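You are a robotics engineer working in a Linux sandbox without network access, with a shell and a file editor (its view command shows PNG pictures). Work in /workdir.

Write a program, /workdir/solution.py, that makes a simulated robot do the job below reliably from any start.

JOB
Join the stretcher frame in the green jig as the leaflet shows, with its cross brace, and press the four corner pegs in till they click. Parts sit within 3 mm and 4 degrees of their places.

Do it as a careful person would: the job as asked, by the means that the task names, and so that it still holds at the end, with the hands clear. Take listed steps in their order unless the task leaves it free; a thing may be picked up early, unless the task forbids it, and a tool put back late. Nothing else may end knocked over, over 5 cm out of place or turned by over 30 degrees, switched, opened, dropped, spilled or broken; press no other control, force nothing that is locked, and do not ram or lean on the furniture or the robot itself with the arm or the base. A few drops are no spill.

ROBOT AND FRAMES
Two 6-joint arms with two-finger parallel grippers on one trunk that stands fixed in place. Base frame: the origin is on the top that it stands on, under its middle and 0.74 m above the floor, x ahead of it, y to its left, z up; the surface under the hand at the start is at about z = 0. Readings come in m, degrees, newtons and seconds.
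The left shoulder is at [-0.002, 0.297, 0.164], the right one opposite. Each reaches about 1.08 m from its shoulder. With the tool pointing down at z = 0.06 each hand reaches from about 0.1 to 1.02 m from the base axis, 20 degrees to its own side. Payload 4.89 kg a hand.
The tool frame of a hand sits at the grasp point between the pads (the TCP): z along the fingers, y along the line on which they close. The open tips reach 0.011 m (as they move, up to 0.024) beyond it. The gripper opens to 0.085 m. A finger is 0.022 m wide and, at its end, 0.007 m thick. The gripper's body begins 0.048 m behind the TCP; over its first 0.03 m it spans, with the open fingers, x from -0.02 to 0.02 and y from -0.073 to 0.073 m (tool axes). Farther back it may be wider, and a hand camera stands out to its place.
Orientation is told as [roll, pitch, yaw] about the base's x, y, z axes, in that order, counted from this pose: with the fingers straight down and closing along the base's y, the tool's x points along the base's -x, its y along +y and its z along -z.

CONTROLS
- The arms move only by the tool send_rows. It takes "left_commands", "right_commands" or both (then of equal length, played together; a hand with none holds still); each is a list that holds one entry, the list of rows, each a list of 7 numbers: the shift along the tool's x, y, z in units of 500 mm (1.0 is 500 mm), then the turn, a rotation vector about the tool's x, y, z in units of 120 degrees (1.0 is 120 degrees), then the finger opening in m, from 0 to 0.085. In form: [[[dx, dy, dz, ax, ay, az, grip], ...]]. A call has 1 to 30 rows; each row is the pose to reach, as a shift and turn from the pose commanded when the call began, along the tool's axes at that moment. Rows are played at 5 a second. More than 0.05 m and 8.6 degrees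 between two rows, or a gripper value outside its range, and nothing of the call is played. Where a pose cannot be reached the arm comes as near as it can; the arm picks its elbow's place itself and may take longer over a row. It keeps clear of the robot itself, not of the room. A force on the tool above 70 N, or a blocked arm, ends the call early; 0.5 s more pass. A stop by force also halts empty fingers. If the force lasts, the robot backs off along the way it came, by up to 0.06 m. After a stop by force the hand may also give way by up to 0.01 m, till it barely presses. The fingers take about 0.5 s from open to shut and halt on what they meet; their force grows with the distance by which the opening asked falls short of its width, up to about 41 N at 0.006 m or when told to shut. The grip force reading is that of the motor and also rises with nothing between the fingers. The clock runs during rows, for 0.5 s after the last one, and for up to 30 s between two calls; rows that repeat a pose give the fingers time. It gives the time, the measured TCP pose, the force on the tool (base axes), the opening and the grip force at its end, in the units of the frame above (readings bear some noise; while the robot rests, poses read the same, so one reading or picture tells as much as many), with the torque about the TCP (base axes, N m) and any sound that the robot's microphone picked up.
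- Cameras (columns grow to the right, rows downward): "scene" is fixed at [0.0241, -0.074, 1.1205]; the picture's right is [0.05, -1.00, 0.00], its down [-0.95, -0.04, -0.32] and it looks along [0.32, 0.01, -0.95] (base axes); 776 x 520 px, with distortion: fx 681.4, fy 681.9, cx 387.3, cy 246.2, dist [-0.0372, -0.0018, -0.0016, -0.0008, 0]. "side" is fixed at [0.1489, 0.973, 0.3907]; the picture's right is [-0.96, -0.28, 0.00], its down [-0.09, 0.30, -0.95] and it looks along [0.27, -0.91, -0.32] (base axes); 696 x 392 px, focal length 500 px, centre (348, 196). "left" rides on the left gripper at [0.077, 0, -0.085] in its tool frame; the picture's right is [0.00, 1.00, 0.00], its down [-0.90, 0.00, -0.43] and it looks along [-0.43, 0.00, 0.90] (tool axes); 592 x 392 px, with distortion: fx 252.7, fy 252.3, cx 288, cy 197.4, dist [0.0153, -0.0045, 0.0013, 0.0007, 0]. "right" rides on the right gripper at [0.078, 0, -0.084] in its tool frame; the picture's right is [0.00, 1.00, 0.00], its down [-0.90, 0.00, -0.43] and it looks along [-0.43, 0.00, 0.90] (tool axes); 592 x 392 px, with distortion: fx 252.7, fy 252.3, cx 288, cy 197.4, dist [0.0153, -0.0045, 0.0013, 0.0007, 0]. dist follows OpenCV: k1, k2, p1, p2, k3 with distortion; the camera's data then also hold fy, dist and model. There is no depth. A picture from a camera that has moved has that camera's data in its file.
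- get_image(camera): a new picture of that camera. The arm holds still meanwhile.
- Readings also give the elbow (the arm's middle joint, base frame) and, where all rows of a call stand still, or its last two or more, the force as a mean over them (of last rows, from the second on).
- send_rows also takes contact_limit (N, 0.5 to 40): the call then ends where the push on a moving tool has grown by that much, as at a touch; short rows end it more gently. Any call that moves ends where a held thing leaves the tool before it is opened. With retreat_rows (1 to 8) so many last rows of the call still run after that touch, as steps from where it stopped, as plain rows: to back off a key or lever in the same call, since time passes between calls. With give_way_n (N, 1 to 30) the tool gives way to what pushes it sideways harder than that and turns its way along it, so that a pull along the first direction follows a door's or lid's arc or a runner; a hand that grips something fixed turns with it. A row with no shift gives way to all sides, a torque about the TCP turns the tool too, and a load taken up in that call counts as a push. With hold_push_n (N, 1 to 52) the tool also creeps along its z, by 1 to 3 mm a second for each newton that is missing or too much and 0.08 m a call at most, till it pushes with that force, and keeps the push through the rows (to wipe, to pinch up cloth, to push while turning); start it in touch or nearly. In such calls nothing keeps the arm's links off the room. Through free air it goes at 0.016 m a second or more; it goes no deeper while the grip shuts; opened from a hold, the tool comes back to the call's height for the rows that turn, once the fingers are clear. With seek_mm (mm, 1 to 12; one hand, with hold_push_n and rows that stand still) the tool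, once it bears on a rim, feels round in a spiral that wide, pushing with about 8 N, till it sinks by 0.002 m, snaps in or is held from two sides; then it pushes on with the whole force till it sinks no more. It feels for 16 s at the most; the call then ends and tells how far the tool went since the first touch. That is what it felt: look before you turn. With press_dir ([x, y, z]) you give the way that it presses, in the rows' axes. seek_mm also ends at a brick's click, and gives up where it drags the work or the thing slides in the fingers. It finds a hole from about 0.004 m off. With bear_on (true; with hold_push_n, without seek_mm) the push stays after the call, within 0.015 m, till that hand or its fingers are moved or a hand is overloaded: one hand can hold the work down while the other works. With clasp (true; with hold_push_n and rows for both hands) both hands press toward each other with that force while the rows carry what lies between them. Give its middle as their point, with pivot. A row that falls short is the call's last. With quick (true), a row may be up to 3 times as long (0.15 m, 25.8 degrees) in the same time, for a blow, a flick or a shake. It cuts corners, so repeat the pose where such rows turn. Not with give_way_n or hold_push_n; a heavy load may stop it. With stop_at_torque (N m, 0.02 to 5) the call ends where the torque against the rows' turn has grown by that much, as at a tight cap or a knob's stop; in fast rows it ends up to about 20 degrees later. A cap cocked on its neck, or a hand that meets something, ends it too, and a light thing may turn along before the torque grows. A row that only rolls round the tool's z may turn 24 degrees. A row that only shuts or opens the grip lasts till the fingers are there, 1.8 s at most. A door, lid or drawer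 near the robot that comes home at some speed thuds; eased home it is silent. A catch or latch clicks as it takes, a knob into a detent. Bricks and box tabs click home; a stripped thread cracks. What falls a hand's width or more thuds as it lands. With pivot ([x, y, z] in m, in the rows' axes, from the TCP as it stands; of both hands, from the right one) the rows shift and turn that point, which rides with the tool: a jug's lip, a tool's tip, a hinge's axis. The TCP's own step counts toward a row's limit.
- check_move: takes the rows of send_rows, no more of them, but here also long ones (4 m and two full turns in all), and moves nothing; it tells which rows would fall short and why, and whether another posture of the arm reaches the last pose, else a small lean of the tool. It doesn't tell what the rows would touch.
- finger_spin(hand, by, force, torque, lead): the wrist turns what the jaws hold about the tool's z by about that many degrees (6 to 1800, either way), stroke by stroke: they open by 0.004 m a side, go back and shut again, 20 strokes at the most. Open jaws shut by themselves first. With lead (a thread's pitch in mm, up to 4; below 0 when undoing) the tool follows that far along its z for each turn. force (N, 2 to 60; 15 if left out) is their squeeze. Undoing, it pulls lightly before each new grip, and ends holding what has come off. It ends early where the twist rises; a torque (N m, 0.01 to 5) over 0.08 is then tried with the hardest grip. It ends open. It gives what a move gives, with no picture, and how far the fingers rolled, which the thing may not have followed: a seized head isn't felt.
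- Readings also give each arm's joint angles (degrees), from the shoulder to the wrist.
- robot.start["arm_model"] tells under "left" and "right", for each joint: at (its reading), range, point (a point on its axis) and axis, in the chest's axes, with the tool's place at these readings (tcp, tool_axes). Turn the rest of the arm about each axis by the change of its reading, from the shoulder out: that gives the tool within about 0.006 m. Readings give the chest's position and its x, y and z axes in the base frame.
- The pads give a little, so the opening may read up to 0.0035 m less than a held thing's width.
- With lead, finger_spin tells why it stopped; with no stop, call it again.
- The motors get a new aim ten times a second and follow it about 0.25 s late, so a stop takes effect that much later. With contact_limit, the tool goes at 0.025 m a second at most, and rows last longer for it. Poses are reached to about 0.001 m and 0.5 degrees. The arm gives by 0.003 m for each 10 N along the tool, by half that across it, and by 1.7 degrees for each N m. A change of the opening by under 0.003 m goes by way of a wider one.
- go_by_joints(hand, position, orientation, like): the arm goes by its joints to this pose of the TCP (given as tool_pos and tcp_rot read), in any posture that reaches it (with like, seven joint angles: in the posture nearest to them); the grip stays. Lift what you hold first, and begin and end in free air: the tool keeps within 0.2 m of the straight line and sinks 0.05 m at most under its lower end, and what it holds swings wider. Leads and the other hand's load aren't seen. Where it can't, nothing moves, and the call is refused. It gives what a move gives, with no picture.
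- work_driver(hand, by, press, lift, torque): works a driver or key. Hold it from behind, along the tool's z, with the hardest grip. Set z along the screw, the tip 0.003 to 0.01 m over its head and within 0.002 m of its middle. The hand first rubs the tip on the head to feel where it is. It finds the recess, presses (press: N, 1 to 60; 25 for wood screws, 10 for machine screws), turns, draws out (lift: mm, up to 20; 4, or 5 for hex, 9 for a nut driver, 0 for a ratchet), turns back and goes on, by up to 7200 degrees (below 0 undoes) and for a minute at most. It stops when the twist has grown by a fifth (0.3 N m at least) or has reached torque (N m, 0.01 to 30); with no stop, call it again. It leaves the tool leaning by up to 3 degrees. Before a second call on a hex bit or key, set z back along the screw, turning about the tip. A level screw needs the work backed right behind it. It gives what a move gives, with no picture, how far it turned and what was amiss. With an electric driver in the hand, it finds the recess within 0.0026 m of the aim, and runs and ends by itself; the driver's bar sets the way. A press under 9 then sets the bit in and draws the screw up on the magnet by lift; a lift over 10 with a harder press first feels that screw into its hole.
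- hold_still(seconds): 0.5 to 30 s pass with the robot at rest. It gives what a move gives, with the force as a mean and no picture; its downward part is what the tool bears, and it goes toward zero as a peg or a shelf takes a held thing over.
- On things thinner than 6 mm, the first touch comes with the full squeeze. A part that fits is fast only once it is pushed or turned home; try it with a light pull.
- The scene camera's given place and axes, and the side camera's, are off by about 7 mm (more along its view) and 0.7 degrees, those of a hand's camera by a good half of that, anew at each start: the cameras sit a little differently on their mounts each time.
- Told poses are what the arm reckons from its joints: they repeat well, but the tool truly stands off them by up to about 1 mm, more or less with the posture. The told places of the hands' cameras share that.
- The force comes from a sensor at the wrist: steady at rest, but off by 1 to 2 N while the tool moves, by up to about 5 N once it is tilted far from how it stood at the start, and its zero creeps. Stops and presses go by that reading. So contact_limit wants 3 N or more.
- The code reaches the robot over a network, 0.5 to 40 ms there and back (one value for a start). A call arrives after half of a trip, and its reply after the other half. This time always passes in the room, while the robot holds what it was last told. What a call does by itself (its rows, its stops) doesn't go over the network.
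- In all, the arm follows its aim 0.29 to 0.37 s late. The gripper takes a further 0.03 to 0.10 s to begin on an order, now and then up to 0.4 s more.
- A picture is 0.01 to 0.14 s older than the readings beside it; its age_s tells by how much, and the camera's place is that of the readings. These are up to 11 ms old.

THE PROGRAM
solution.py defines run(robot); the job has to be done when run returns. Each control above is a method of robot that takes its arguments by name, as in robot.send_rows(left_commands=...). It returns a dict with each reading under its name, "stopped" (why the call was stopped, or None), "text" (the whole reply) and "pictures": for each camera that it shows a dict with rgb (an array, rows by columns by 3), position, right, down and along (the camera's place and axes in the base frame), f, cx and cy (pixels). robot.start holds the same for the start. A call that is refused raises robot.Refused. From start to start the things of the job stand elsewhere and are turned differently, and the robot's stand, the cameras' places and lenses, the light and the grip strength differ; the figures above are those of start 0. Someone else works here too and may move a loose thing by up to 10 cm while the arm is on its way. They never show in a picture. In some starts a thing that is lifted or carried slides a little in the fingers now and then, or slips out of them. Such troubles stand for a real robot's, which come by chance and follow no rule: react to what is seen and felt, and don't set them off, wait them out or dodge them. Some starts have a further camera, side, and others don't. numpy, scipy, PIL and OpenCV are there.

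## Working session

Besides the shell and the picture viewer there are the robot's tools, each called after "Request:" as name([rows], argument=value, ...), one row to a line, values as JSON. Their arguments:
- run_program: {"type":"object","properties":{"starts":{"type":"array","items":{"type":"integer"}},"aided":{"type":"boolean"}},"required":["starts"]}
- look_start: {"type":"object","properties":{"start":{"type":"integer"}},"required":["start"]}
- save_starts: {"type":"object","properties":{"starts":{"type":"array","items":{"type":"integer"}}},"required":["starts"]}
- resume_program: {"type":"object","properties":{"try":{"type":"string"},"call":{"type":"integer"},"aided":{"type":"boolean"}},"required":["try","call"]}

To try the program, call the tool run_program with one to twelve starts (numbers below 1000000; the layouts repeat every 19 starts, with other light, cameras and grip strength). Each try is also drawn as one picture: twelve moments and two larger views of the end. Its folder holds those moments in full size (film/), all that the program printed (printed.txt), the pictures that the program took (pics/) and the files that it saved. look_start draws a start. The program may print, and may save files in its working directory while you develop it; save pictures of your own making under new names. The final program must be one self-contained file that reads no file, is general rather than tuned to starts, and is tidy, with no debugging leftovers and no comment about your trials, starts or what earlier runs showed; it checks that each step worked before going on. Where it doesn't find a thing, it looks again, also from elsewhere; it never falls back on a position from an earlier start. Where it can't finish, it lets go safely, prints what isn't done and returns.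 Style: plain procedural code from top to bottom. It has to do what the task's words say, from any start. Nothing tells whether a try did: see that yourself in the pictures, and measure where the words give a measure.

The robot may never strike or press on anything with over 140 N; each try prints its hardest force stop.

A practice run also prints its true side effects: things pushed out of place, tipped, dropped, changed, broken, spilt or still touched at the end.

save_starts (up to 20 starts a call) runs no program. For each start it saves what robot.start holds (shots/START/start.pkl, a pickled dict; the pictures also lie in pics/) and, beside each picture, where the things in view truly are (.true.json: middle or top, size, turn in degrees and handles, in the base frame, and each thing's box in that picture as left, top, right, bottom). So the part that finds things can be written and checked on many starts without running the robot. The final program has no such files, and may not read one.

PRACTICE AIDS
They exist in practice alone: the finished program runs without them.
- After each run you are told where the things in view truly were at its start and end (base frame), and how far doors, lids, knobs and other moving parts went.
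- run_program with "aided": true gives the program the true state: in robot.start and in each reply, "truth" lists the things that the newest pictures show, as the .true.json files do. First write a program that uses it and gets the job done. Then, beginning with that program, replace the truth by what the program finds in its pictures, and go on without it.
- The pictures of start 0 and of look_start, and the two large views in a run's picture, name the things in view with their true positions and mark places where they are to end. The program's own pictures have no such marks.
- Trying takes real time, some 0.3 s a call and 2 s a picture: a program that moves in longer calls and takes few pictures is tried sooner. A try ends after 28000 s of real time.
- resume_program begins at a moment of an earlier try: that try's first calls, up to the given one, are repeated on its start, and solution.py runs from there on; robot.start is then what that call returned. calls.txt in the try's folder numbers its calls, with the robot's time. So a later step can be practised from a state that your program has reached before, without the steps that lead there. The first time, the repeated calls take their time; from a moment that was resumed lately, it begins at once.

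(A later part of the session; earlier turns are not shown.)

```bash
cd /workdir; cat src/p5_*.py
```

```text
# ---------------------------------------------------------------- finding the loose parts

PART_COUNTS = ((LONG_BAR, 2), (BRACE, 1), (SHORT_BAR, 2), (PEG, 4))
SEARCH_STEP, SEARCH_HEIGHT, DIRECTIONS = 0.0025, 0.025, 8
RESTING_HEIGHTS = (-0.005, 0.0, 0.014, 0.024, 0.034, 0.052)
FAIR_FIT, GOOD_FIT = 0.58, 0.75


def edge_maps(rgb, usable):
    """For each direction of the normal: near 1 on an edge, near 0 a few pixels away from any."""
    across, down = (cv2.Sobel(rgb, -1, *order, ksize=1) for order in ((1, 0), (0, 1)))
    xx, xy, yy = (np.mean(a * b, axis=-1) for a, b in ((across, across), (across, down), (down, down)))
    strength, angle = np.sqrt(xx + yy) / (rgb.mean(axis=-1) + 25), np.arctan2(2 * xy, xx - yy) / 2
    here = np.indices(strength.shape)[::-1].transpose(1, 2, 0)
    step = np.stack([np.cos(angle), np.sin(angle)], axis=-1)
    crest = (strength >= read_at(strength, here + step)) & (strength >= read_at(strength, here - step))
    trust = np.clip((strength - 0.03) / 0.05, 0, 1) * crest * (usable > 0.9)
    maps = []
    for k in range(DIRECTIONS):
        edges = (trust * np.clip(np.cos(2 * angle - 2 * np.pi * k / DIRECTIONS) * 4 - 2.5, 0, 1)).astype(np.float32)
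        spread = [weight * cv2.dilate(edges, cv2.getStructuringElement(cv2.MORPH_ELLIPSE, (size, size)))
                  for size, weight in ((1, 1.0), (3, 0.85), (5, 0.55), (7, 0.25))]
        maps.append(np.max(spread, axis=0))
    return np.stack(maps, axis=-1)


def rough_scores(views, shape, poses):
    """For each pose of the shape, by how much its edge samples find edges in the views."""
    samples, scores = shape.samples, np.zeros(len(poses))
    for view in views:
        if view.edges is None:
            view.edges = (edge_maps(view.rgb, view.free) - 0.35 * view.free[..., None]).astype(np.float16)
        local = (inverse(camera_pose(view)) @ poses).astype(np.float32)
        which, sample = np.nonzero(facing_samples(samples, inverse(local)[:, :3, 3]))
        pixels, ahead = (to_pixels(view, apply(local, samples[:, 0] + step * samples[:, 1])[which, sample])
                         for step in (0, 0.001))
        direction = np.arctan2(*(ahead - pixels).T[::-1]) * DIRECTIONS / np.pi + DIRECTIONS / 2
        column, row = np.clip(pixels.round(), 0, np.array(view.free.shape[::-1]) - 1).astype(int).T
        scores += np.bincount(which, view.edges[row, column, direction.round().astype(int) % DIRECTIONS], len(poses))
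    return scores


def seen_from_above(world, view, centre, radius):
    """The view drawn on a level grid: the grid's points, colours, and where a new part could show."""
    unexplained, eye = view.free.copy(), camera_pose(view)[:3, 3]
    for item in known_things(world):
        samples = visible_samples(view, item, [])
        ends = [project(view, apply(item.pose, samples[:, 0] + step * samples[:, 1])) for step in (-0.011, 0.011)]
        cv2.polylines(unexplained, list(np.stack(ends, axis=1).round().astype(np.int32)), False, 0, 5)
    for step in (0.02, SEARCH_STEP):
        ticks = np.arange(-radius, radius, step)
        grid = np.stack(np.meshgrid(centre[0] + ticks, centre[1] + ticks, [SEARCH_HEIGHT]), axis=-1)[:, :, 0]
        pixels, back = project(view, grid), inverse(world.leaflet.pose)
        usable = ~rays_hit(apply(back, grid.reshape(-1, 3)), apply(back, eye), LEAFLET.boxes, behind=True)
        usable = usable.reshape(grid.shape[:2]) & on_the_table(world, grid) & (unit(eye - grid)[..., 2] > 0.6)
        usable = usable * read_at(unexplained, pixels)
        if step > SEARCH_STEP and usable.any():
            centre = (grid[usable > 0].min(axis=0) + grid[usable > 0].max(axis=0)) / 2
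            radius = min(radius, length(grid[usable > 0] - centre).max() + 0.02)
    return grid, read_at(view.rgb, pixels), usable


def on_the_table(world, points):
    x, y = points[..., 0], points[..., 1]
    return (x > -0.05) & (x < world.far_wall - 0.025) & (y > world.right_wall + 0.02) & (y < world.board.pose[1, 3] + 0.68)


def peaks_of(scores, size, least):
    return np.nonzero((scores >= cv2.dilate(scores, np.ones((size, size)))) & (scores > least))


def peg_hints(grid, rgb, usable):
    """Small reddish spots, as (score, shapes, points)."""
    redness = np.log((rgb[..., 0] + 10) / (rgb[..., 1] + 10)).clip(0.15)
    spots = cv2.GaussianBlur(redness, (0, 0), 1.5) - cv2.GaussianBlur(redness, (0, 0), 6)
    scores = spots * cv2.GaussianBlur(usable, (0, 0), 2)
    return [(scores[k] * 4, (PEG,), grid[k][None]) for k in zip(*peaks_of(scores, 9, 0.06))]


def bar_hints(grid, rgb, usable):
    """Pairs of long parallel edges with cross edges at their ends, as (score, shapes, both ends)."""
    maps, size = cv2.split(edge_maps(rgb, usable)), len(grid)
    hints = []
    for angle in np.arange(0, 180, 2.5):
        rotation = cv2.getRotationMatrix2D((size / 2, size / 2), angle, 1)
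        ends, sides = (cv2.warpAffine(maps[(round(angle * DIRECTIONS / 180) + k) % DIRECTIONS], rotation, (size, size))
                       for k in (0, DIRECTIONS // 2))
        ends = cv2.dilate(cv2.blur(ends, (1, 7)), np.ones((1, 5)))
        for shapes in ((LONG_BAR,), (SHORT_BAR, BRACE)):
            half = round(shapes[0].bounds[1, 0] / SEARCH_STEP)
            lines = cv2.blur(sides, (2 * half, 1))
            scores = np.max([np.minimum(np.roll(lines, gap, 0), np.roll(lines, -gap, 0)) for gap in (4, 5, 6, 7)], axis=0)
            scores *= 0.6 + 0.25 * (np.roll(ends, half, 1) + np.roll(ends, -half, 1))
            for row, column in zip(*peaks_of(scores, 21, 0.3)):
                spot = grid[0, 0] + SEARCH_STEP * np.append(cv2.invertAffineTransform(rotation) @ (column, row, 1), 0)
                hints.append((scores[row, column], shapes, spot + np.outer((-1, 1), radial(angle)) * half * SEARCH_STEP))
    return hints


def on_sight_line(eye, point, height):
    return eye + (point - eye) * (height - eye[2]) / (point[2] - eye[2])


def guesses_for(shape, eye, points):
    """The ways in which the shape could lie so that it shows at the points."""
    guesses = []
    if shape is PEG:
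        stances = [(np.eye(4), SHAFT_LENGTH), (turn("x", 180), HEAD_HEIGHT)]
        stances += [(turn("z", angle) @ turn("x", 90), HEAD_RADIUS) for angle in range(0, 360, 30)]
        for (rotation, height), base in product(stances, RESTING_HEIGHTS[1:]):
            head = on_sight_line(eye, points[0], base + height + rotation[2, 2] * 0.004)
            guesses.append(pose(head) @ rotation @ shift(z=-0.004))
        return np.array(guesses)
    for roll, bases in product(range(0, 360, 45), product(RESTING_HEIGHTS, repeat=2)):
        half = np.abs(radial(roll)[:2]) @ shape.bounds[1, :0:-1]
        first, second = (on_sight_line(eye, point, base + 1.6 * half) - 0.6 * half * UP for point, base in zip(points, bases))
        along = unit(second - first)
        across = unit(np.cross(UP, along))
        guesses.append(pose((first + second) / 2, np.transpose([along, across, np.cross(along, across)])) @ turn("x", roll))
    return np.array(guesses)


def likely_poses(views, shape, guesses):
    """The best few different poses, from a random search round the guesses."""
    generator = np.random.default_rng(0)
    spread = np.array((0.002, 0.002, 0.002, 0.1, 0.1, 0) if shape is PEG else (0.006, 0.004, 0.003, 0.06, 0.01, 0.015))
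    for copies, keep, scale in ((5, 40, 1.0), (15, 30, 0.7), (15, 30, 0.4)):
        twists = generator.normal(0, 1, (len(guesses) * copies, 6)) * spread * scale
        twists[::copies] = 0
        nudges = np.tile(np.eye(4), (len(twists), 1, 1))
        nudges[:, :3, :3], nudges[:, :3, 3] = Rotation.from_rotvec(twists[:, 3:]).as_matrix(), twists[:, :3]
        guesses = np.repeat(guesses, copies, axis=0) @ nudges
        guesses = guesses[np.argsort(-rough_scores(views, shape, guesses))]
        stance = np.round(guesses[:, :3, 2] * 1.4) @ (1, 3, 9)
        rank = np.array([np.sum(stance[:k] == stance[k]) for k in range(len(guesses))])
        guesses, rank = guesses[rank < keep // 4][:keep], rank[rank < keep // 4][:keep]
    return guesses[rank == 0][:3]


def best_views(views, item, count):
    """The views that show the item best."""
    points = apply(item.pose, item.shape.samples[::5, 0])

    def worth(view):
        sight = camera_pose(view)[:3, 3] - item.pose[:3, 3]
        return read_at(view.free, project(view, points)).mean() * np.sqrt(view.focal[0] / length(sight)) * sight[2] / length(sight)
    ranked = sorted(views, key=worth, reverse=True)[:count]
    return [view for view in ranked if worth(view) > 0.35 * worth(ranked[0])]


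def lying_spread(part):
    """How the pose of a resting part may be wrong: hardly at all in height and slope if it lies flat."""
    upright = np.abs(part.pose[2, :3])
    if upright.max() < 0.9999:
        return np.array([0.01, 0.01, 0.01, 0.05, 0.05, 0.05])
    return np.concatenate([np.where(upright > 0.9, 0.0002, 0.01), np.where(upright > 0.9, 0.15, 0.002)])


def lay_flat(world, part):
    """Puts a part that nearly lies flat on something exactly so. Tells whether it rests on anything."""
    others, surface = known_things(world, part), part.shape.surface
    axis = np.abs(part.pose[2, :3]).argmax()
    top = part.pose[:3, axis] * np.sign(part.pose[2, axis])
    if part.shape is PEG and axis < 2:
        part.pose = part.pose @ turn("z", np.degrees(np.arctan2(part.pose[2, 1], part.pose[2, 0])))
        top = (part.pose @ turn("y", -PEG_SLOPE * (part.pose[2, 2] > 0.15)))[:3, 0]
    level = pose(part.pose[:3, 3], Rotation.from_rotvec(np.cross(top, UP)).as_matrix() @ part.pose[:3, :3])
    drops = np.arange(-0.006, 0.0061, 0.0005)
    gaps = distance_to_things(apply(level, surface) + drops[:, None, None] * UP, others).min(axis=1)
    swing = length(apply(level, surface) - apply(part.pose, surface)).max()
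    if swing < 0.0045 and gaps[0] < 0 < gaps[-1]:
        part.pose = shift(z=np.interp(0, np.maximum.accumulate(gaps), drops)) @ level
        return True
    points = apply(part.pose, surface)
    gaps = distance_to_things(points, others)
    return abs(gaps.min()) < 0.0045 and (part.shape is PEG or np.ptp(points[gaps < 0.0045, 2]) > 0.006)


def follow_hint(world, views, eye, shapes, points):
    """The part that explains a hint best, or None."""
    found, others = [], known_things(world)
    for shape in shapes:
        guesses = guesses_for(shape, eye, points)
        chosen = best_views(views, thing(shape, guesses[7]), 4)
        for place in likely_poses(chosen[:3], shape, guesses) if len(chosen) > 1 else ():
            part = thing(shape, place)
            if refit(chosen, part, others, reaches=(4, 3, 2))[0] > 0.4 and lay_flat(world, part):
                part.fit, count = refit(chosen, part, others, lying_spread(part), (3, 2))
                part.merit = (part.fit - 0.45) * count
                lay_flat(world, part)
                found += [part] if part.fit > FAIR_FIT and part.merit > 12 else []
    return max(found, key=lambda part: part.merit, default=None)


def is_missing(world, shape):
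    have = [part for part in world.joined + world.loose + list(world.held.values()) if part and part.shape is shape]
    return any(kind is shape and len(have) < count for kind, count in PART_COUNTS)


def is_taken(world, points):
    """Whether a known part lies at one of the points."""
    return any(box_distance(apply(inverse(part.pose), points), part.shape.boxes).min() < 0.004
               for part in world.loose + world.joined)


def search_views(world, views, centre, radius, more_views=()):
    """Adds the missing parts that the views show round the centre to the loose parts."""
    hints = []
    for view in views:
        above = seen_from_above(world, view, centre, radius)
        bars = bar_hints(*above) if any(is_missing(world, shape) for shape in (LONG_BAR, SHORT_BAR, BRACE)) else []
        hints += [(*hint, camera_pose(view)[:3, 3]) for hint in peg_hints(*above) + bars]
    tried, doubtful = [], []
    for _, shapes, points, eye in sorted(hints, key=lambda hint: -hint[0]):
        middle = points.mean(axis=0)
        repeats = [other for kinds, spot, other in tried if kinds[0] is shapes[0] and length(spot - middle) < 0.03]
        if (not any(is_missing(world, shape) for shape in shapes) or len(tried) > 36 or len(repeats) > 1
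                or any(length(other - eye) < 0.01 for other in repeats)
                or is_taken(world, np.array([on_sight_line(eye, middle, z) for z in np.arange(0, 0.07, 0.005)]))):
            continue
        tried.append((shapes, middle, eye))
        part = follow_hint(world, [*views, *more_views], eye, shapes, points)
        if part and part.fit > GOOD_FIT and is_missing(world, part.shape) and not is_taken(world, part.pose[None, :3, 3]):
            world.loose.append(part)
            dbg("found", part.shape.name, part.pose[:3, 3], part.pose[2, :3].round(2), "%.2f" % part.fit)
        elif part:
            doubtful.append(part)
    for part in sorted(doubtful, key=lambda part: -part.fit):
        if is_missing(world, part.shape) and not is_taken(world, part.pose[None, :3, 3]):
            world.loose.append(part)
            dbg("doubtful", part.shape.name, part.pose[:3, 3], part.pose[2, :3].round(2), "%.2f" % part.fit)


def part_points(part):
    low, high = part.shape.bounds[:, 0] * 1.15
    return apply(part.pose, [(x, y, 0) for x in np.linspace(low, high, 7) for y in (-0.02, 0.02)])


def forget_moved_parts(world, views):
    """Strikes out the loose parts that the views should show and do not."""
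    for part in list(world.loose):
        trial = thing(part.shape, part.pose)
        share, count = refit(views, trial, known_things(world, part), lying_spread(part) * 0.3, (5, 3, 2))
        if share < 0.4 and count > (14 if part.shape is PEG else 35):
            world.loose = [other for other in world.loose if other is not part]
            world.lost.append(part)
            dbg("forgot", part.shape.name, part.pose[:3, 3], "%.2f" % share, count)


def search_round(world, centre, reach, distance):
    """Looks at a place from two sides and brings the loose parts there up to date."""
    views = []
    for _ in range(2):
        views.append(look_at(world, patch(shift(*centre[:2], 0.02), reach, reach), distance, views))
    forget_moved_parts(world, views)
    search_views(world, views, centre, reach + 0.2)


def survey(world, earlier, distance):
    """Looks over the table, zone by zone, and finds the loose parts."""
    views = []
    for x, y, half_x, half_y in ((0.02, 0.38, 0.2, 0.2), (0.08, -0.38, 0.18, 0.2), (-0.16, -0.22, 0.1, 0.22)):
        for _ in range(2):
            views.append(look_at(world, patch(world.board.pose @ shift(x, y), half_x, half_y), distance, views))
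    views.append(take_view(world, "scene"))
    if earlier:
        refine_cameras(world, earlier + views)
    forget_moved_parts(world, views[-1:])
    search_views(world, views, world.board.pose[:3, 3], 0.7, earlier)


def search_for_lost(world):
    """Looks round the places from which parts have gone."""
    while world.lost:
        part = world.lost.pop()
        for reach, distance in ((0.08, 0.2), (0.17, 0.3)):
            if is_missing(world, part.shape):
                search_round(world, part.pose[:3, 3], reach, distance)
        dbg("searched for", part.shape.name, part.pose[:3, 3], "still missing" if is_missing(world, part.shape) else "found")


def search_everywhere(world, shape):
    """Looks for a missing part all over the table, and then piece by piece."""
    survey(world, [], 0.26)
    for y, x in product((-0.22, 0, -0.46, 0.22, 0.46), (-0.02, -0.22, 0.2)):
        spot = apply(world.board.pose, (x, y, 0))
        if is_missing(world, shape) and on_the_table(world, spot) and (x < 0.1 or abs(y) > 0.2):
            search_round(world, spot, 0.12, 0.22)
    if is_missing(world, shape):
        raise Setback("a %s cannot be found" % shape.name)


def look_closely(world, old):
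    """Measures a loose part anew from close by, and what lies round it. None if it has gone."""
    shape, views, part = old.shape, [], None
    ends = apply(old.pose, [(0, 0, 0.004)] if shape is PEG else [(x, 0, 0.003) for x in shape.bounds[:, 0]])
    world.loose = [other for other in world.loose if other is not old]
    world.lost.append(old)
    while len(views) < 2 or (part and part.fit < GOOD_FIT and len(views) < 4):
        views.append(look_at(world, part_points(old), 0.17 if shape is PEG else 0.2, views))
        part = follow_hint(world, views, camera_pose(views[-1])[:3, 3], (shape,), ends)
    forget_moved_parts(world, views)
    if part and not is_taken(world, part.pose[None, :3, 3]):
        part.tries = old.tries + 1
        world.loose.append(part)
        world.lost = [other for other in world.lost if other is not old]
    else:
        dbg("not confirmed", shape.name, old.pose[:3, 3], part and part.fit, views[0].number)
        part = None
    if any(is_missing(world, kind) for kind, _ in PART_COUNTS):
        search_views(world, views, old.pose[:3, 3], 0.3)
    return part
```

```bash
cd /workdir; cat src/p6_*.py src/p7_*.py
```

```text
# ---------------------------------------------------------------- choosing grasps
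# A grasp is the tool's pose in the part's frame, the width between the pads, and a cost.

def pad_pose(width, pitch, lowest, corner=0.0):
    """The tool coming down z, pitched about its closing line, with its lowest corner at a height."""
    slant = np.sin(np.radians(pitch))
    rise = 0.011 * abs(slant) - corner * abs(slant)
    return (shift(z=lowest + rise) @ turn("y", pitch) @ shift(x=-corner * np.sign(slant))
            @ DOWN @ shift(z=-fingertip_reach(width)))


def bar_grasps(shape):
    half_length, half_width, half_height = shape.bounds[1]
    offsets = (-0.05, -0.035, 0.035, 0.05, -0.075, 0.075) if shape is LONG_BAR else (-0.012, -0.03, -0.052, 0.012, 0.03, 0.052)
    grasps = []
    for roll, offset, pitch, depth in product((0, 90, 180, 270), offsets, (0, -15, 15, -30, 30), (0.0145, 0.0085)):
        top, width = (half_width, 2 * half_height) if roll % 180 else (half_height, 2 * half_width)
        tool = turn("x", roll) @ shift(x=offset) @ pad_pose(width, pitch, top - depth)
        x, _, z = apply(inverse(tool), (LAP * (shape is LONG_BAR) - half_length, 0, 0)) - (0.077, 0, -0.085)
        end_out_of_sight = x > 0.17 * z
        cost = abs(offset) * 10 + abs(pitch) / 25 + 1.5 * (depth < 0.012) + 3 * end_out_of_sight
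        grasps.append(Record(pose=tool, width=width, cost=cost))
    return grasps


def peg_grasps():
    head, shaft = 2 * HEAD_RADIUS, 2 * SHAFT_RADIUS
    grasps = [Record(pose=pad_pose(head, pitch, 0.002, abs(pitch) / 6000), width=head, cost=abs(pitch) / 15)
              for pitch in (0, -10, 10, -20, 20, -30, 30)]
    grasps += [Record(pose=pad_pose(head, pitch, -0.0048), width=head, cost=4.0) for pitch in (-55, 55)]
    grasps += [Record(pose=turn("y", 180) @ pad_pose(shaft, pitch, 0.004, abs(pitch) / 6000), width=shaft, cost=abs(pitch) / 15)
               for pitch in (0, -15, 15, -30, 30)]
    for side, (slope, pitch, offset, cost) in product((-1, 1), ((0, 0, 0.0145, 0), (0, 7, 0.0145, 1.5), (PEG_SLOPE, 0, 0.0155, 4))):
        tool = turn("y", side * (90 - slope)) @ shift(x=side * offset) @ pad_pose(shaft, side * pitch, -0.0058)
        grasps.append(Record(pose=tool, width=shaft, cost=cost))
    for side, slope, offset in product((-1, 1), (0, PEG_SLOPE), (-0.002, 0.0055, 0.013)):
        tool = turn("y", side * (90 - slope)) @ shift(x=-side * offset) @ pad_pose(head, 0, -0.0055)
        grasps.append(Record(pose=tool, width=head, cost=1.0 + slope / 20))
    return grasps


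MEETING_GAP, MEETING_COST = 0.09, 7.0
GRASPS = {shape.name: peg_grasps() if shape is PEG else bar_grasps(shape) for shape, _ in PART_COUNTS}


def same_poses(shape, place):
    """The poses in which the shape fills the same space."""
    return place @ np.array([turn("z", angle) for angle in range(0, 360, 15 if shape is PEG else 180)])


def gripper_points(opening):
    boxes = gripper_boxes(opening)
    fingers = boxes[:, 1, 2] > -0.001
    return np.concatenate([surface_points(boxes[fingers], 0.007), surface_points(boxes[~fingers], 0.018),
                           surface_points(WRIST_AND_CAMERA, 0.018)])


def finger_room(tools, opening, things):
    """For each pose of the tool, how far the gripper stays from the table and the things."""
    return distance_to_things(apply(tools, gripper_points(opening)), things).min(axis=-1)


def raised(tool, height):
    """The tool drawn up by a height, square to its closing line so that the fingers pass the part."""
    way = unit(UP - tool[..., 2:3, 1] * tool[..., :3, 1])
    lifted = np.array(tool)
    lifted[..., :3, 3] += way * (height / np.maximum(way[..., 2], 0.5))[..., None]
    return lifted


def over(tool):
    """The pose above a grasp from which the tool can travel."""
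    return raised(tool, np.maximum(TRAVEL_HEIGHT + 0.04 - tool[..., 2, 3], 0.04))


def access_costs(world, hand, shape, grasp, tools, things):
    """For each pose of the tool, the cost of coming down to it with that grasp, and the opening for it."""
    costs, openings = np.full(len(tools), np.inf), np.zeros(len(tools))
    chosen = np.flatnonzero((tools[:, 2, 2] < -0.55) & ~np.isnan(postures_for(hand, tools)).any(axis=1))
    if not len(chosen):
        return costs, openings
    ways = np.array([tools[chosen], raised(tools[chosen], np.full(len(chosen), 0.02)), over(tools[chosen])])
    postures, load = postures_for(hand, ways), thing(shape, inverse(grasp.pose))
    rooms = [spare_room(world, hand, postures, aside, load).reshape(3, -1).min(axis=0) for aside in (RESTING, FOLDED)]
    room = np.maximum(*rooms)
    base = (1.5 * (rooms[0] < 0.002) + 40 * np.maximum(0.025 - room, 0) + 3 * (1 + tools[chosen, 2, 2])
            + 0.002 * np.abs(postures[:len(chosen), 5]) + 3 * np.maximum(-MIRROR[hand][1, 1] * tools[chosen, 1, 3], 0))
    fine = room > 0.002
    for refused in world.refused[hand]:
        fine &= np.abs(postures[:len(chosen)] - refused).max(axis=1) > 10
    for play_each_side, penalty in ((0.007, 0), (0.003, 1.5)) if fine.any() else ():
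        opening = grasp.width + 2 * play_each_side
        clear = finger_room(ways[:2, fine], opening, things).min(axis=0)
        cost = np.where(clear > 0.001, base[fine] + penalty + 400 * np.maximum(0.003 - clear, 0), np.inf)
        better = cost < costs[chosen[fine]]
        costs[chosen[fine][better]], openings[chosen[fine][better]] = cost[better], opening
    return costs, openings


def best_access(world, hand, shape, grasp, places, things):
    """The cheapest way to hold a part with that grasp at one of the places, or None."""
    poses = np.concatenate([same_poses(shape, place) for place in places])
    costs, openings = access_costs(world, hand, shape, grasp, poses @ grasp.pose, things)
    best = costs.argmin()
    if np.isinf(costs[best]):
        return None
    return Record(hand=hand, grasp=grasp, pose=poses[best], opening=openings[best], cost=costs[best] + grasp.cost,
                  place=best * len(places) // len(poses))


def accesses(world, hand, shape, places, things):
    options = [best_access(world, hand, shape, grasp, places, things) for grasp in GRASPS[shape.name]]
    return sorted((option for option in options if option), key=lambda option: option.cost)


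def gripper_thing(tool, opening):
    return thing(make_shape("gripper", np.concatenate([gripper_boxes(opening), WRIST_AND_CAMERA]), []), tool)


def plan_meeting(world, giver, shape, held, takings):
    """Where the giver should hold the part out, and how the other hand should take it; or None."""
    taker, generator, best = OTHER[giver], np.random.default_rng(0), None
    blocker = [gripper_thing(shift(z=1) @ held.pose @ shift(z=-back), held.width + 0.012) for back in (0, 0.03)]
    pairs = []
    for taking in takings:
        grasps = same_poses(shape, np.eye(4))[::3 if shape is PEG else 1] @ taking.grasp.pose
        ways = shift(z=1) @ np.array([grasps @ shift(z=-back) for back in (0, 0.03, 0.06)])
        clear = finger_room(ways, taking.grasp.width + 0.014, blocker).min(axis=0)
        pairs += [(taking.cost + 60 * max(0.02 - room, 0), taking.grasp, grasp)
                  for room, grasp in zip(clear, grasps) if room > 0.004]
    count = 5000
    poses = np.tile(np.eye(4), (count, 1, 1))
    poses[:, :3, :3] = Rotation.from_quat(generator.normal(size=(count, 4))).as_matrix()
    poses[:, :3, 3] = generator.uniform((-0.17, -0.25, 0.12), (0.05, 0.25, 0.3), (count, 3)) + world.board.pose[:3, 3]
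    for cost, grasp, taken in sorted(pairs, key=lambda pair: pair[0])[:10]:
        postures = [postures_for(hand, poses @ tool @ shift(z=-back))
                    for hand, tool in ((giver, held.pose), (taker, taken)) for back in (0, MEETING_GAP)]
        fine = np.flatnonzero(((np.array(postures) > JOINT_LOW) & (np.array(postures) < JOINT_HIGH)).all(axis=(0, 2)))[:200]
        if not len(fine):
            continue
        gives, takes = [each[fine] for each in postures[:2]], [each[fine] for each in postures[2:]]
        room = np.min([spare_room(world, giver, each, takes[0], thing(shape, inverse(held.pose)), True) for each in gives]
                      + [spare_room(world, taker, each, gives[0], thing(shape, inverse(taken)), True) for each in takes], axis=0)
        lowest = np.min([arm_spheres(hand, each, 0.05)[0][:, 20:, 2].min(axis=1)
                         for hand, group in ((giver, gives), (taker, takes)) for each in group], axis=0)
        effort = np.abs(gives[0] - RESTING).sum(axis=1) + np.abs(takes[0] - RESTING).sum(axis=1)
        total = cost + 60 * np.maximum(0.03 - room, 0) + 0.003 * effort + 6 * poses[fine, 2, 3]
        total[(room < 0.003) | (lowest < TRAVEL_HEIGHT + 0.045)] = np.inf
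        if total.min() < (best.cost if best else np.inf):
            best = Record(cost=total.min(), pose=poses[fine[total.argmin()]], taken=taken, width=grasp.width)
    return best


def plan_pick(world, part, places):
    """How to pick the part up: best so that it can go straight to a place, else by way of the other hand.

    Failing both, any grasp will do to put it down elsewhere. None if there is no grasp at all.
    The more tries have failed, the more freely another grasp is chosen.
    """
    things = known_things(world, part)
    picks = [pick for hand in HANDS for pick in accesses(world, hand, part.shape, [part.pose], things)]
    for pick, chance in zip(picks, np.random.default_rng(part.tries).random(len(picks))):
        pick.cost += chance * (part.tries - 1) * 2
    picks.sort(key=lambda pick: pick.cost)
    placings = {hand: accesses(world, hand, part.shape, places, things) if places and picks else [] for hand in HANDS}
    direct = [(pick.cost + placing.cost, pick) for pick in picks for placing in placings[pick.hand]
              if placing.grasp is pick.grasp]
    cost, best = min(direct, key=lambda option: option[0], default=(np.inf, picks[0] if picks else None))
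    for pick in picks[:12]:
        if pick.cost + MEETING_COST < cost and plan_meeting(world, pick.hand, part.shape, pick.grasp, placings[OTHER[pick.hand]]):
            return pick
    return best


def plan_press(world, point, things):
    """The hand, and the pose of its tool, to press on a point with closed fingers."""
    presses = [Record(pose=pad_pose(0.0, pitch, 0.0), width=0.0, cost=abs(pitch) / 6) for pitch in (0, -12, 12)]
    options = []
    for hand, press in product(HANDS, presses):
        tools = same_poses(PEG, shift(*point)) @ press.pose
        effort = np.abs(postures_for(hand, tools) - posture(world, hand)).sum(axis=1) / 150
        costs = access_costs(world, hand, PEG, press, tools, things)[0] + press.cost + np.nan_to_num(effort)
        options.append((costs.min(), hand, tools[costs.argmin()]))
    cost, hand, tool = min(options, key=lambda option: option[0])
    if np.isinf(cost):
        raise Setback("no hand can press there")
    return hand, tool


# ---------------------------------------------------------------- picking up, passing on, putting down
# The pose of a held part is relative to the tool.

TOUCH = 5.0
PADS = shift(z=0.017)
SLIDES = np.array([shift(x / 1000, 0, z / 1000) @ PADS @ turn("y", angle) @ inverse(PADS)
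                   for x, z, angle in product(range(-30, 31, 3), range(-9, 13, 3), range(-30, 31, 3))])
BAR_IN_HAND = np.array([0.002, 0.0003, 0.001, 0.003, 0.015, 0.003])
PEG_IN_HAND = np.array([0.001, 0.0003, 0.0006, 0.003, 0.012, 0.003])


def move_freely(world, hand, goal):
    """A slow straight move on which nothing should be touched."""
    if move_straight(world, hand, goal, step=0.02, contact_limit=TOUCH):
        raise Setback("the %s hand was stopped: %s" % (hand, world.readings["stopped"]))


def is_gripping(world, hand, width):
    return -0.004 < finger_gap(world, hand) - width < 0.003


def grip(world, hand, part, width):
    """Shuts the fingers on the part, or opens them again if it is not between them."""
    opening = world.opening[hand]
    set_opening(world, hand, 0)
    if not is_gripping(world, hand, width):
        dbg("grip gap", finger_gap(world, hand), width)
        set_opening(world, hand, opening)
        raise Setback("the fingers did not get the %s" % part.shape.name)
    world.held[hand] = Record(shape=part.shape, pose=inverse(tool_pose(world, hand)) @ part.pose, width=width,
                              tries=part.tries, failures=0)


def let_go(world, hand, opening):
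    """Opens the fingers, and returns the part with the pose in which it was left."""
    held, world.held[hand] = world.held[hand], None
    part = thing(held.shape, tool_pose(world, hand) @ held.pose)
    part.tries = held.tries
    set_opening(world, hand, opening)
    return part


def grasp_of(held):
    return Record(pose=inverse(held.pose), width=held.width, cost=0.0)


def squared(place):
    """A held part's pose, centred between the pads and flat against them."""
    axis = place[:3, np.abs(place[1, :3]).argmax()]
    rotation = Rotation.align_vectors([(0, 1, 0)], [axis * np.sign(axis[1])])[0].as_matrix()
    return pose(place[:3, 3] * (1, 0, 1), rotation @ place[:3, :3])


def fit_in_hand(view, held):
    """Fits the part from where it sat and from where it may have slid to. Returns the best share and pose."""
    shape, slid, fits = held.shape.close_up, view.pose @ SLIDES @ squared(held.pose), []
    for guess in [view.pose @ squared(held.pose), *slid[np.argsort(-rough_scores([view], shape, slid))[:4]]]:
        part, pads = thing(shape, guess), Record(pose=view.pose @ PADS)
        adjust([view], [part], [], [([pads, part], PEG_IN_HAND if shape is PEG else BAR_IN_HAND)], (6, 4, 3, 2, 2))
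        share, count = agreement([view], part, [])
        head_start = 0 if fits else 0.12 if shape is PEG else 0.05
        fits.append((share * count / (count + 3) + head_start, inverse(view.pose) @ part.pose))
    dbg("held", view.number, np.round([f[0] for f in fits], 2), count, tw(max(fits, key=lambda fit: fit[0])[1] @ inverse(held.pose), PADS))
    return max(fits, key=lambda fit: fit[0])


def measure_held(world, hand):
    """Finds how the part sits between the fingers, and returns a picture from where the tool stands.

    Edges behind the part can mimic a slide, so one counts only if it shows from a little aside too.
    """
    held, start = world.held[hand], tool_pose(world, hand)
    asides = start @ np.array([shift(x, y, -0.03) for x, y in product((-0.012, 0.012), repeat=2)])
    asides = asides[np.argsort(-spare_room(world, hand, postures_for(hand, asides), meeting=True))]
    views, places = [], [squared(held.pose)]
    for aside in asides:
        views.append(take_view(world, hand))
        if not is_gripping(world, hand, held.width):
            raise Setback("the %s has slipped" % held.shape.name)
        share, place = fit_in_hand(views[-1], held)
        changes = [apart(inverse(place) @ PADS, inverse(other) @ PADS) for other in places]
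        if share > (0.6 if len(views) == 1 else 0.5) and any(distance < 0.0025 and angle < 3 for distance, angle in changes):
            held.pose = place
            if len(views) > 1:
                move_freely(world, hand, start)
            return views[0]
        places.append(place)
        move_freely(world, hand, aside if len(views) < len(asides) else start)
    raise Setback("the %s cannot be made out between the fingers" % held.shape.name)


def rise(world, hand):
    """Draws the tool up to where it can travel."""
    if move_straight(world, hand, over(tool_pose(world, hand)), step=0.015):
        raise Setback("the %s hand was stopped: %s" % (hand, world.readings["stopped"]))


def rise_both(world):
    for hand in HANDS:
        if tool_pose(world, hand)[2, 3] < TRAVEL_HEIGHT + 0.035:
            rise(world, hand)


def drag_clear(world, part):
    """Presses on a part that cannot be gripped where it lies, and draws it to where it has more room."""
    things, points, middle = known_things(world, part), apply(part.pose, part.shape.surface), part.pose[:3, 3]
    top = points[length(points[:, :2] - middle[:2]) < 0.014, 2].max()
    ways = np.array([radial(angle) * distance for angle in range(0, 360, 15) for distance in (0.02, 0.035, 0.05)])
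    blocked = np.min([distance_to_things(points + 0.003 * UP + share * ways[:, None], things) for share in (0.3, 0.6, 1)], axis=(0, 2)) < 0
    spine = apply(part.pose, np.outer(np.linspace(*part.shape.bounds[:, 0] * 0.6, 5), (1, 0, 0))) - 0.003 * UP
    round_it = np.concatenate([spine + radial(angle) * radius for angle in range(0, 360, 30) for radius in (0.02, 0.028, 0.036)])
    room = (distance_to_things(round_it + ways[:, None], things) > 0.001).mean(axis=1)
    worth = room - 0.7 * length(middle + ways - world.jig.pose[:3, 3]) - 0.5 * length(ways) - 9 * blocked
    way = ways[np.argmax(worth + np.random.default_rng(part.tries).normal(0, 0.003 * part.tries, len(ways)))]
    spot = np.append(middle[:2], top) + (0.005 * part.pose[:3, 2] * (1, 1, 0) - 0.005 * unit(way) if part.shape is PEG else 0)
    hand, tool = plan_press(world, spot, things)
    dbg("drag", part.shape.name, middle, way, hand)
    world.opening[hand] = 0.0
    travel(world, hand, over(tool), [tool, shift(*way) @ tool])
    if move_straight(world, hand, shift(z=-0.011) @ tool, step=0.02, contact_limit=TOUCH):
        touching = tool_pose(world, hand)
        play(world, hand, [touching] * 4 + poses_between(touching, shift(*way) @ touching, 0.005), hold_push_n=5)
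        dbg("dragged", tw(inverse(touching) @ tool_pose(world, hand)), world.readings[hand + "_ft_force"])
        part.pose = shift(*way) @ part.pose
    rise(world, hand)


def pick_up(world, part, pick):
    hand, grasp, part.pose = pick.hand, pick.grasp.pose, pick.pose
    dbg("pick", part.shape.name, part.pose[:3, 3], part.pose[2, :3].round(2), "fit %.2f" % part.fit, hand, "cost %.1f" % pick.cost, pick.opening)
    world.opening[hand] = pick.opening
    travel(world, hand, over(part.pose @ grasp), [part.pose @ grasp])
    before = part.pose  # dbg(
    share, count = refit([take_view(world, hand)], part, known_things(world, part), lying_spread(part) * 0.1, (4, 3, 2))
    dbg("hover %.2f" % share, count, tw(inverse(before) @ part.pose))
    if share < 0.45 and count > 12:
        raise Setback("the %s is no longer where it was" % part.shape.name)
    move_exactly(world, hand, over(part.pose @ grasp))
    move_freely(world, hand, part.pose @ grasp)
    grip(world, hand, part, pick.grasp.width)
    world.loose = [other for other in world.loose if other is not part]
    rise(world, hand)


def hand_over(world, giver, meeting):
    """The other hand takes the part with a grasp in which it can be joined."""
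    taker, held, back = OTHER[giver], world.held[giver], shift(z=-MEETING_GAP)
    giving = meeting.pose @ inverse(held.pose)
    dbg("meet", meeting.pose[:3, 3], postures_for(giver, giving).round(), postures_for(taker, meeting.pose @ meeting.taken).round())
    travel(world, giver, giving @ back, [giving])
    world.opening[taker] = meeting.width + 0.014
    go_to_posture(world, taker, postures_for(taker, meeting.pose @ meeting.taken @ back)[0])
    try:
        move_freely(world, giver, giving)
        measure_held(world, giver)
        part = thing(held.shape, tool_pose(world, giver) @ held.pose)
        part.tries, fingers = held.tries, gripper_thing(tool_pose(world, giver), held.width)
        for gap in (0.03, 0.0):
            before = part.pose  # dbg(
            share, count = refit([take_view(world, taker)], part, [fingers], ANY_WAY * 0.12, (6, 4, 3, 2))
            dbg("taker sees %.2f" % share, count, tw(inverse(before) @ part.pose))
            if share < 0.35 and count > 20:
                raise Setback("the other hand does not see the %s" % part.shape.name)
            move_freely(world, taker, part.pose @ meeting.taken @ shift(z=-gap))
        grip(world, taker, part, meeting.width)
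        dbg("forces", world.readings["left_ft_force"], world.readings["right_ft_force"])
        let_go(world, giver, held.width + 0.012)
    finally:
        for hand in sorted(HANDS, key=lambda hand: world.held[hand] is not None):
            move_straight(world, hand, tool_pose(world, hand) @ back, step=0.015)
    go_to_posture(world, giver, RESTING)


def free_places(world, shape, stance):
    """Poses in which the shape would rest, turned like the stance, with room round it."""
    corners = apply(stance, shape.surface)
    footprint = surface_points([box(*(np.abs(corners[:, :2]).max(axis=0) + 0.012), 0)], 0.016)
    spots = np.array([world.board.pose @ shift(x, y, z) @ turn("z", angle) for x, y, z, angle in
                      product(np.arange(-0.1, 0.21, 0.05), np.arange(-0.5, 0.56, 0.05), (0, -BOARD_HEIGHT), range(0, 360, 45))])
    points = apply(spots, footprint)
    free = (on_the_table(world, points) & (np.abs(distance_to_things(points, known_things(world))) < 0.002)
            & (distance_to_things(points + 0.012 * UP, known_things(world)) > 0.011)).all(axis=1)
    spots = spots[free][np.argsort(length(spots[free][:, :3, 3] - world.jig.pose[:3, 3]), kind="stable")[:60]]
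    return spots @ shift(z=-corners[:, 2].min()) @ stance


def put_down(world, hand):
    """Lays the held part on a free spot, the right way up if the grasp allows."""
    held = world.held[hand]
    as_held = pose(rotation=(DOWN @ held.pose)[:3, :3])
    for stance in [turn("x", roll) for roll in (0, 90, 180, 270)] + [as_held]:
        places = free_places(world, held.shape, stance)[::3 if held.shape is PEG else 1]
        access = len(places) and best_access(world, hand, held.shape, grasp_of(held), places, known_things(world))
        if access:
            tool = access.pose @ access.grasp.pose
            dbg("put down at", access.pose[:3, 3], access.pose[2, :3])
            travel(world, hand, over(tool), [tool])
            move_straight(world, hand, shift(z=-0.003) @ tool, step=0.02, contact_limit=3)
            world.loose.append(let_go(world, hand, access.opening))
            return rise(world, hand)
    raise Setback("there is no place to put the %s down" % held.shape.name)


def recover(world):
    """After a setback: notes what has left the fingers and brings the hands up."""
    world.readings = world.robot.hold_still(seconds=1.0)
    for hand in HANDS:
        if world.held[hand] and not is_gripping(world, hand, world.held[hand].width):
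            part = let_go(world, hand, world.held[hand].width + 0.012)
            world.lost.append(part)
            world.frame_in_doubt = bool(world.joined)
            print("The %s has left the fingers." % part.shape.name)
    rise_both(world)
```

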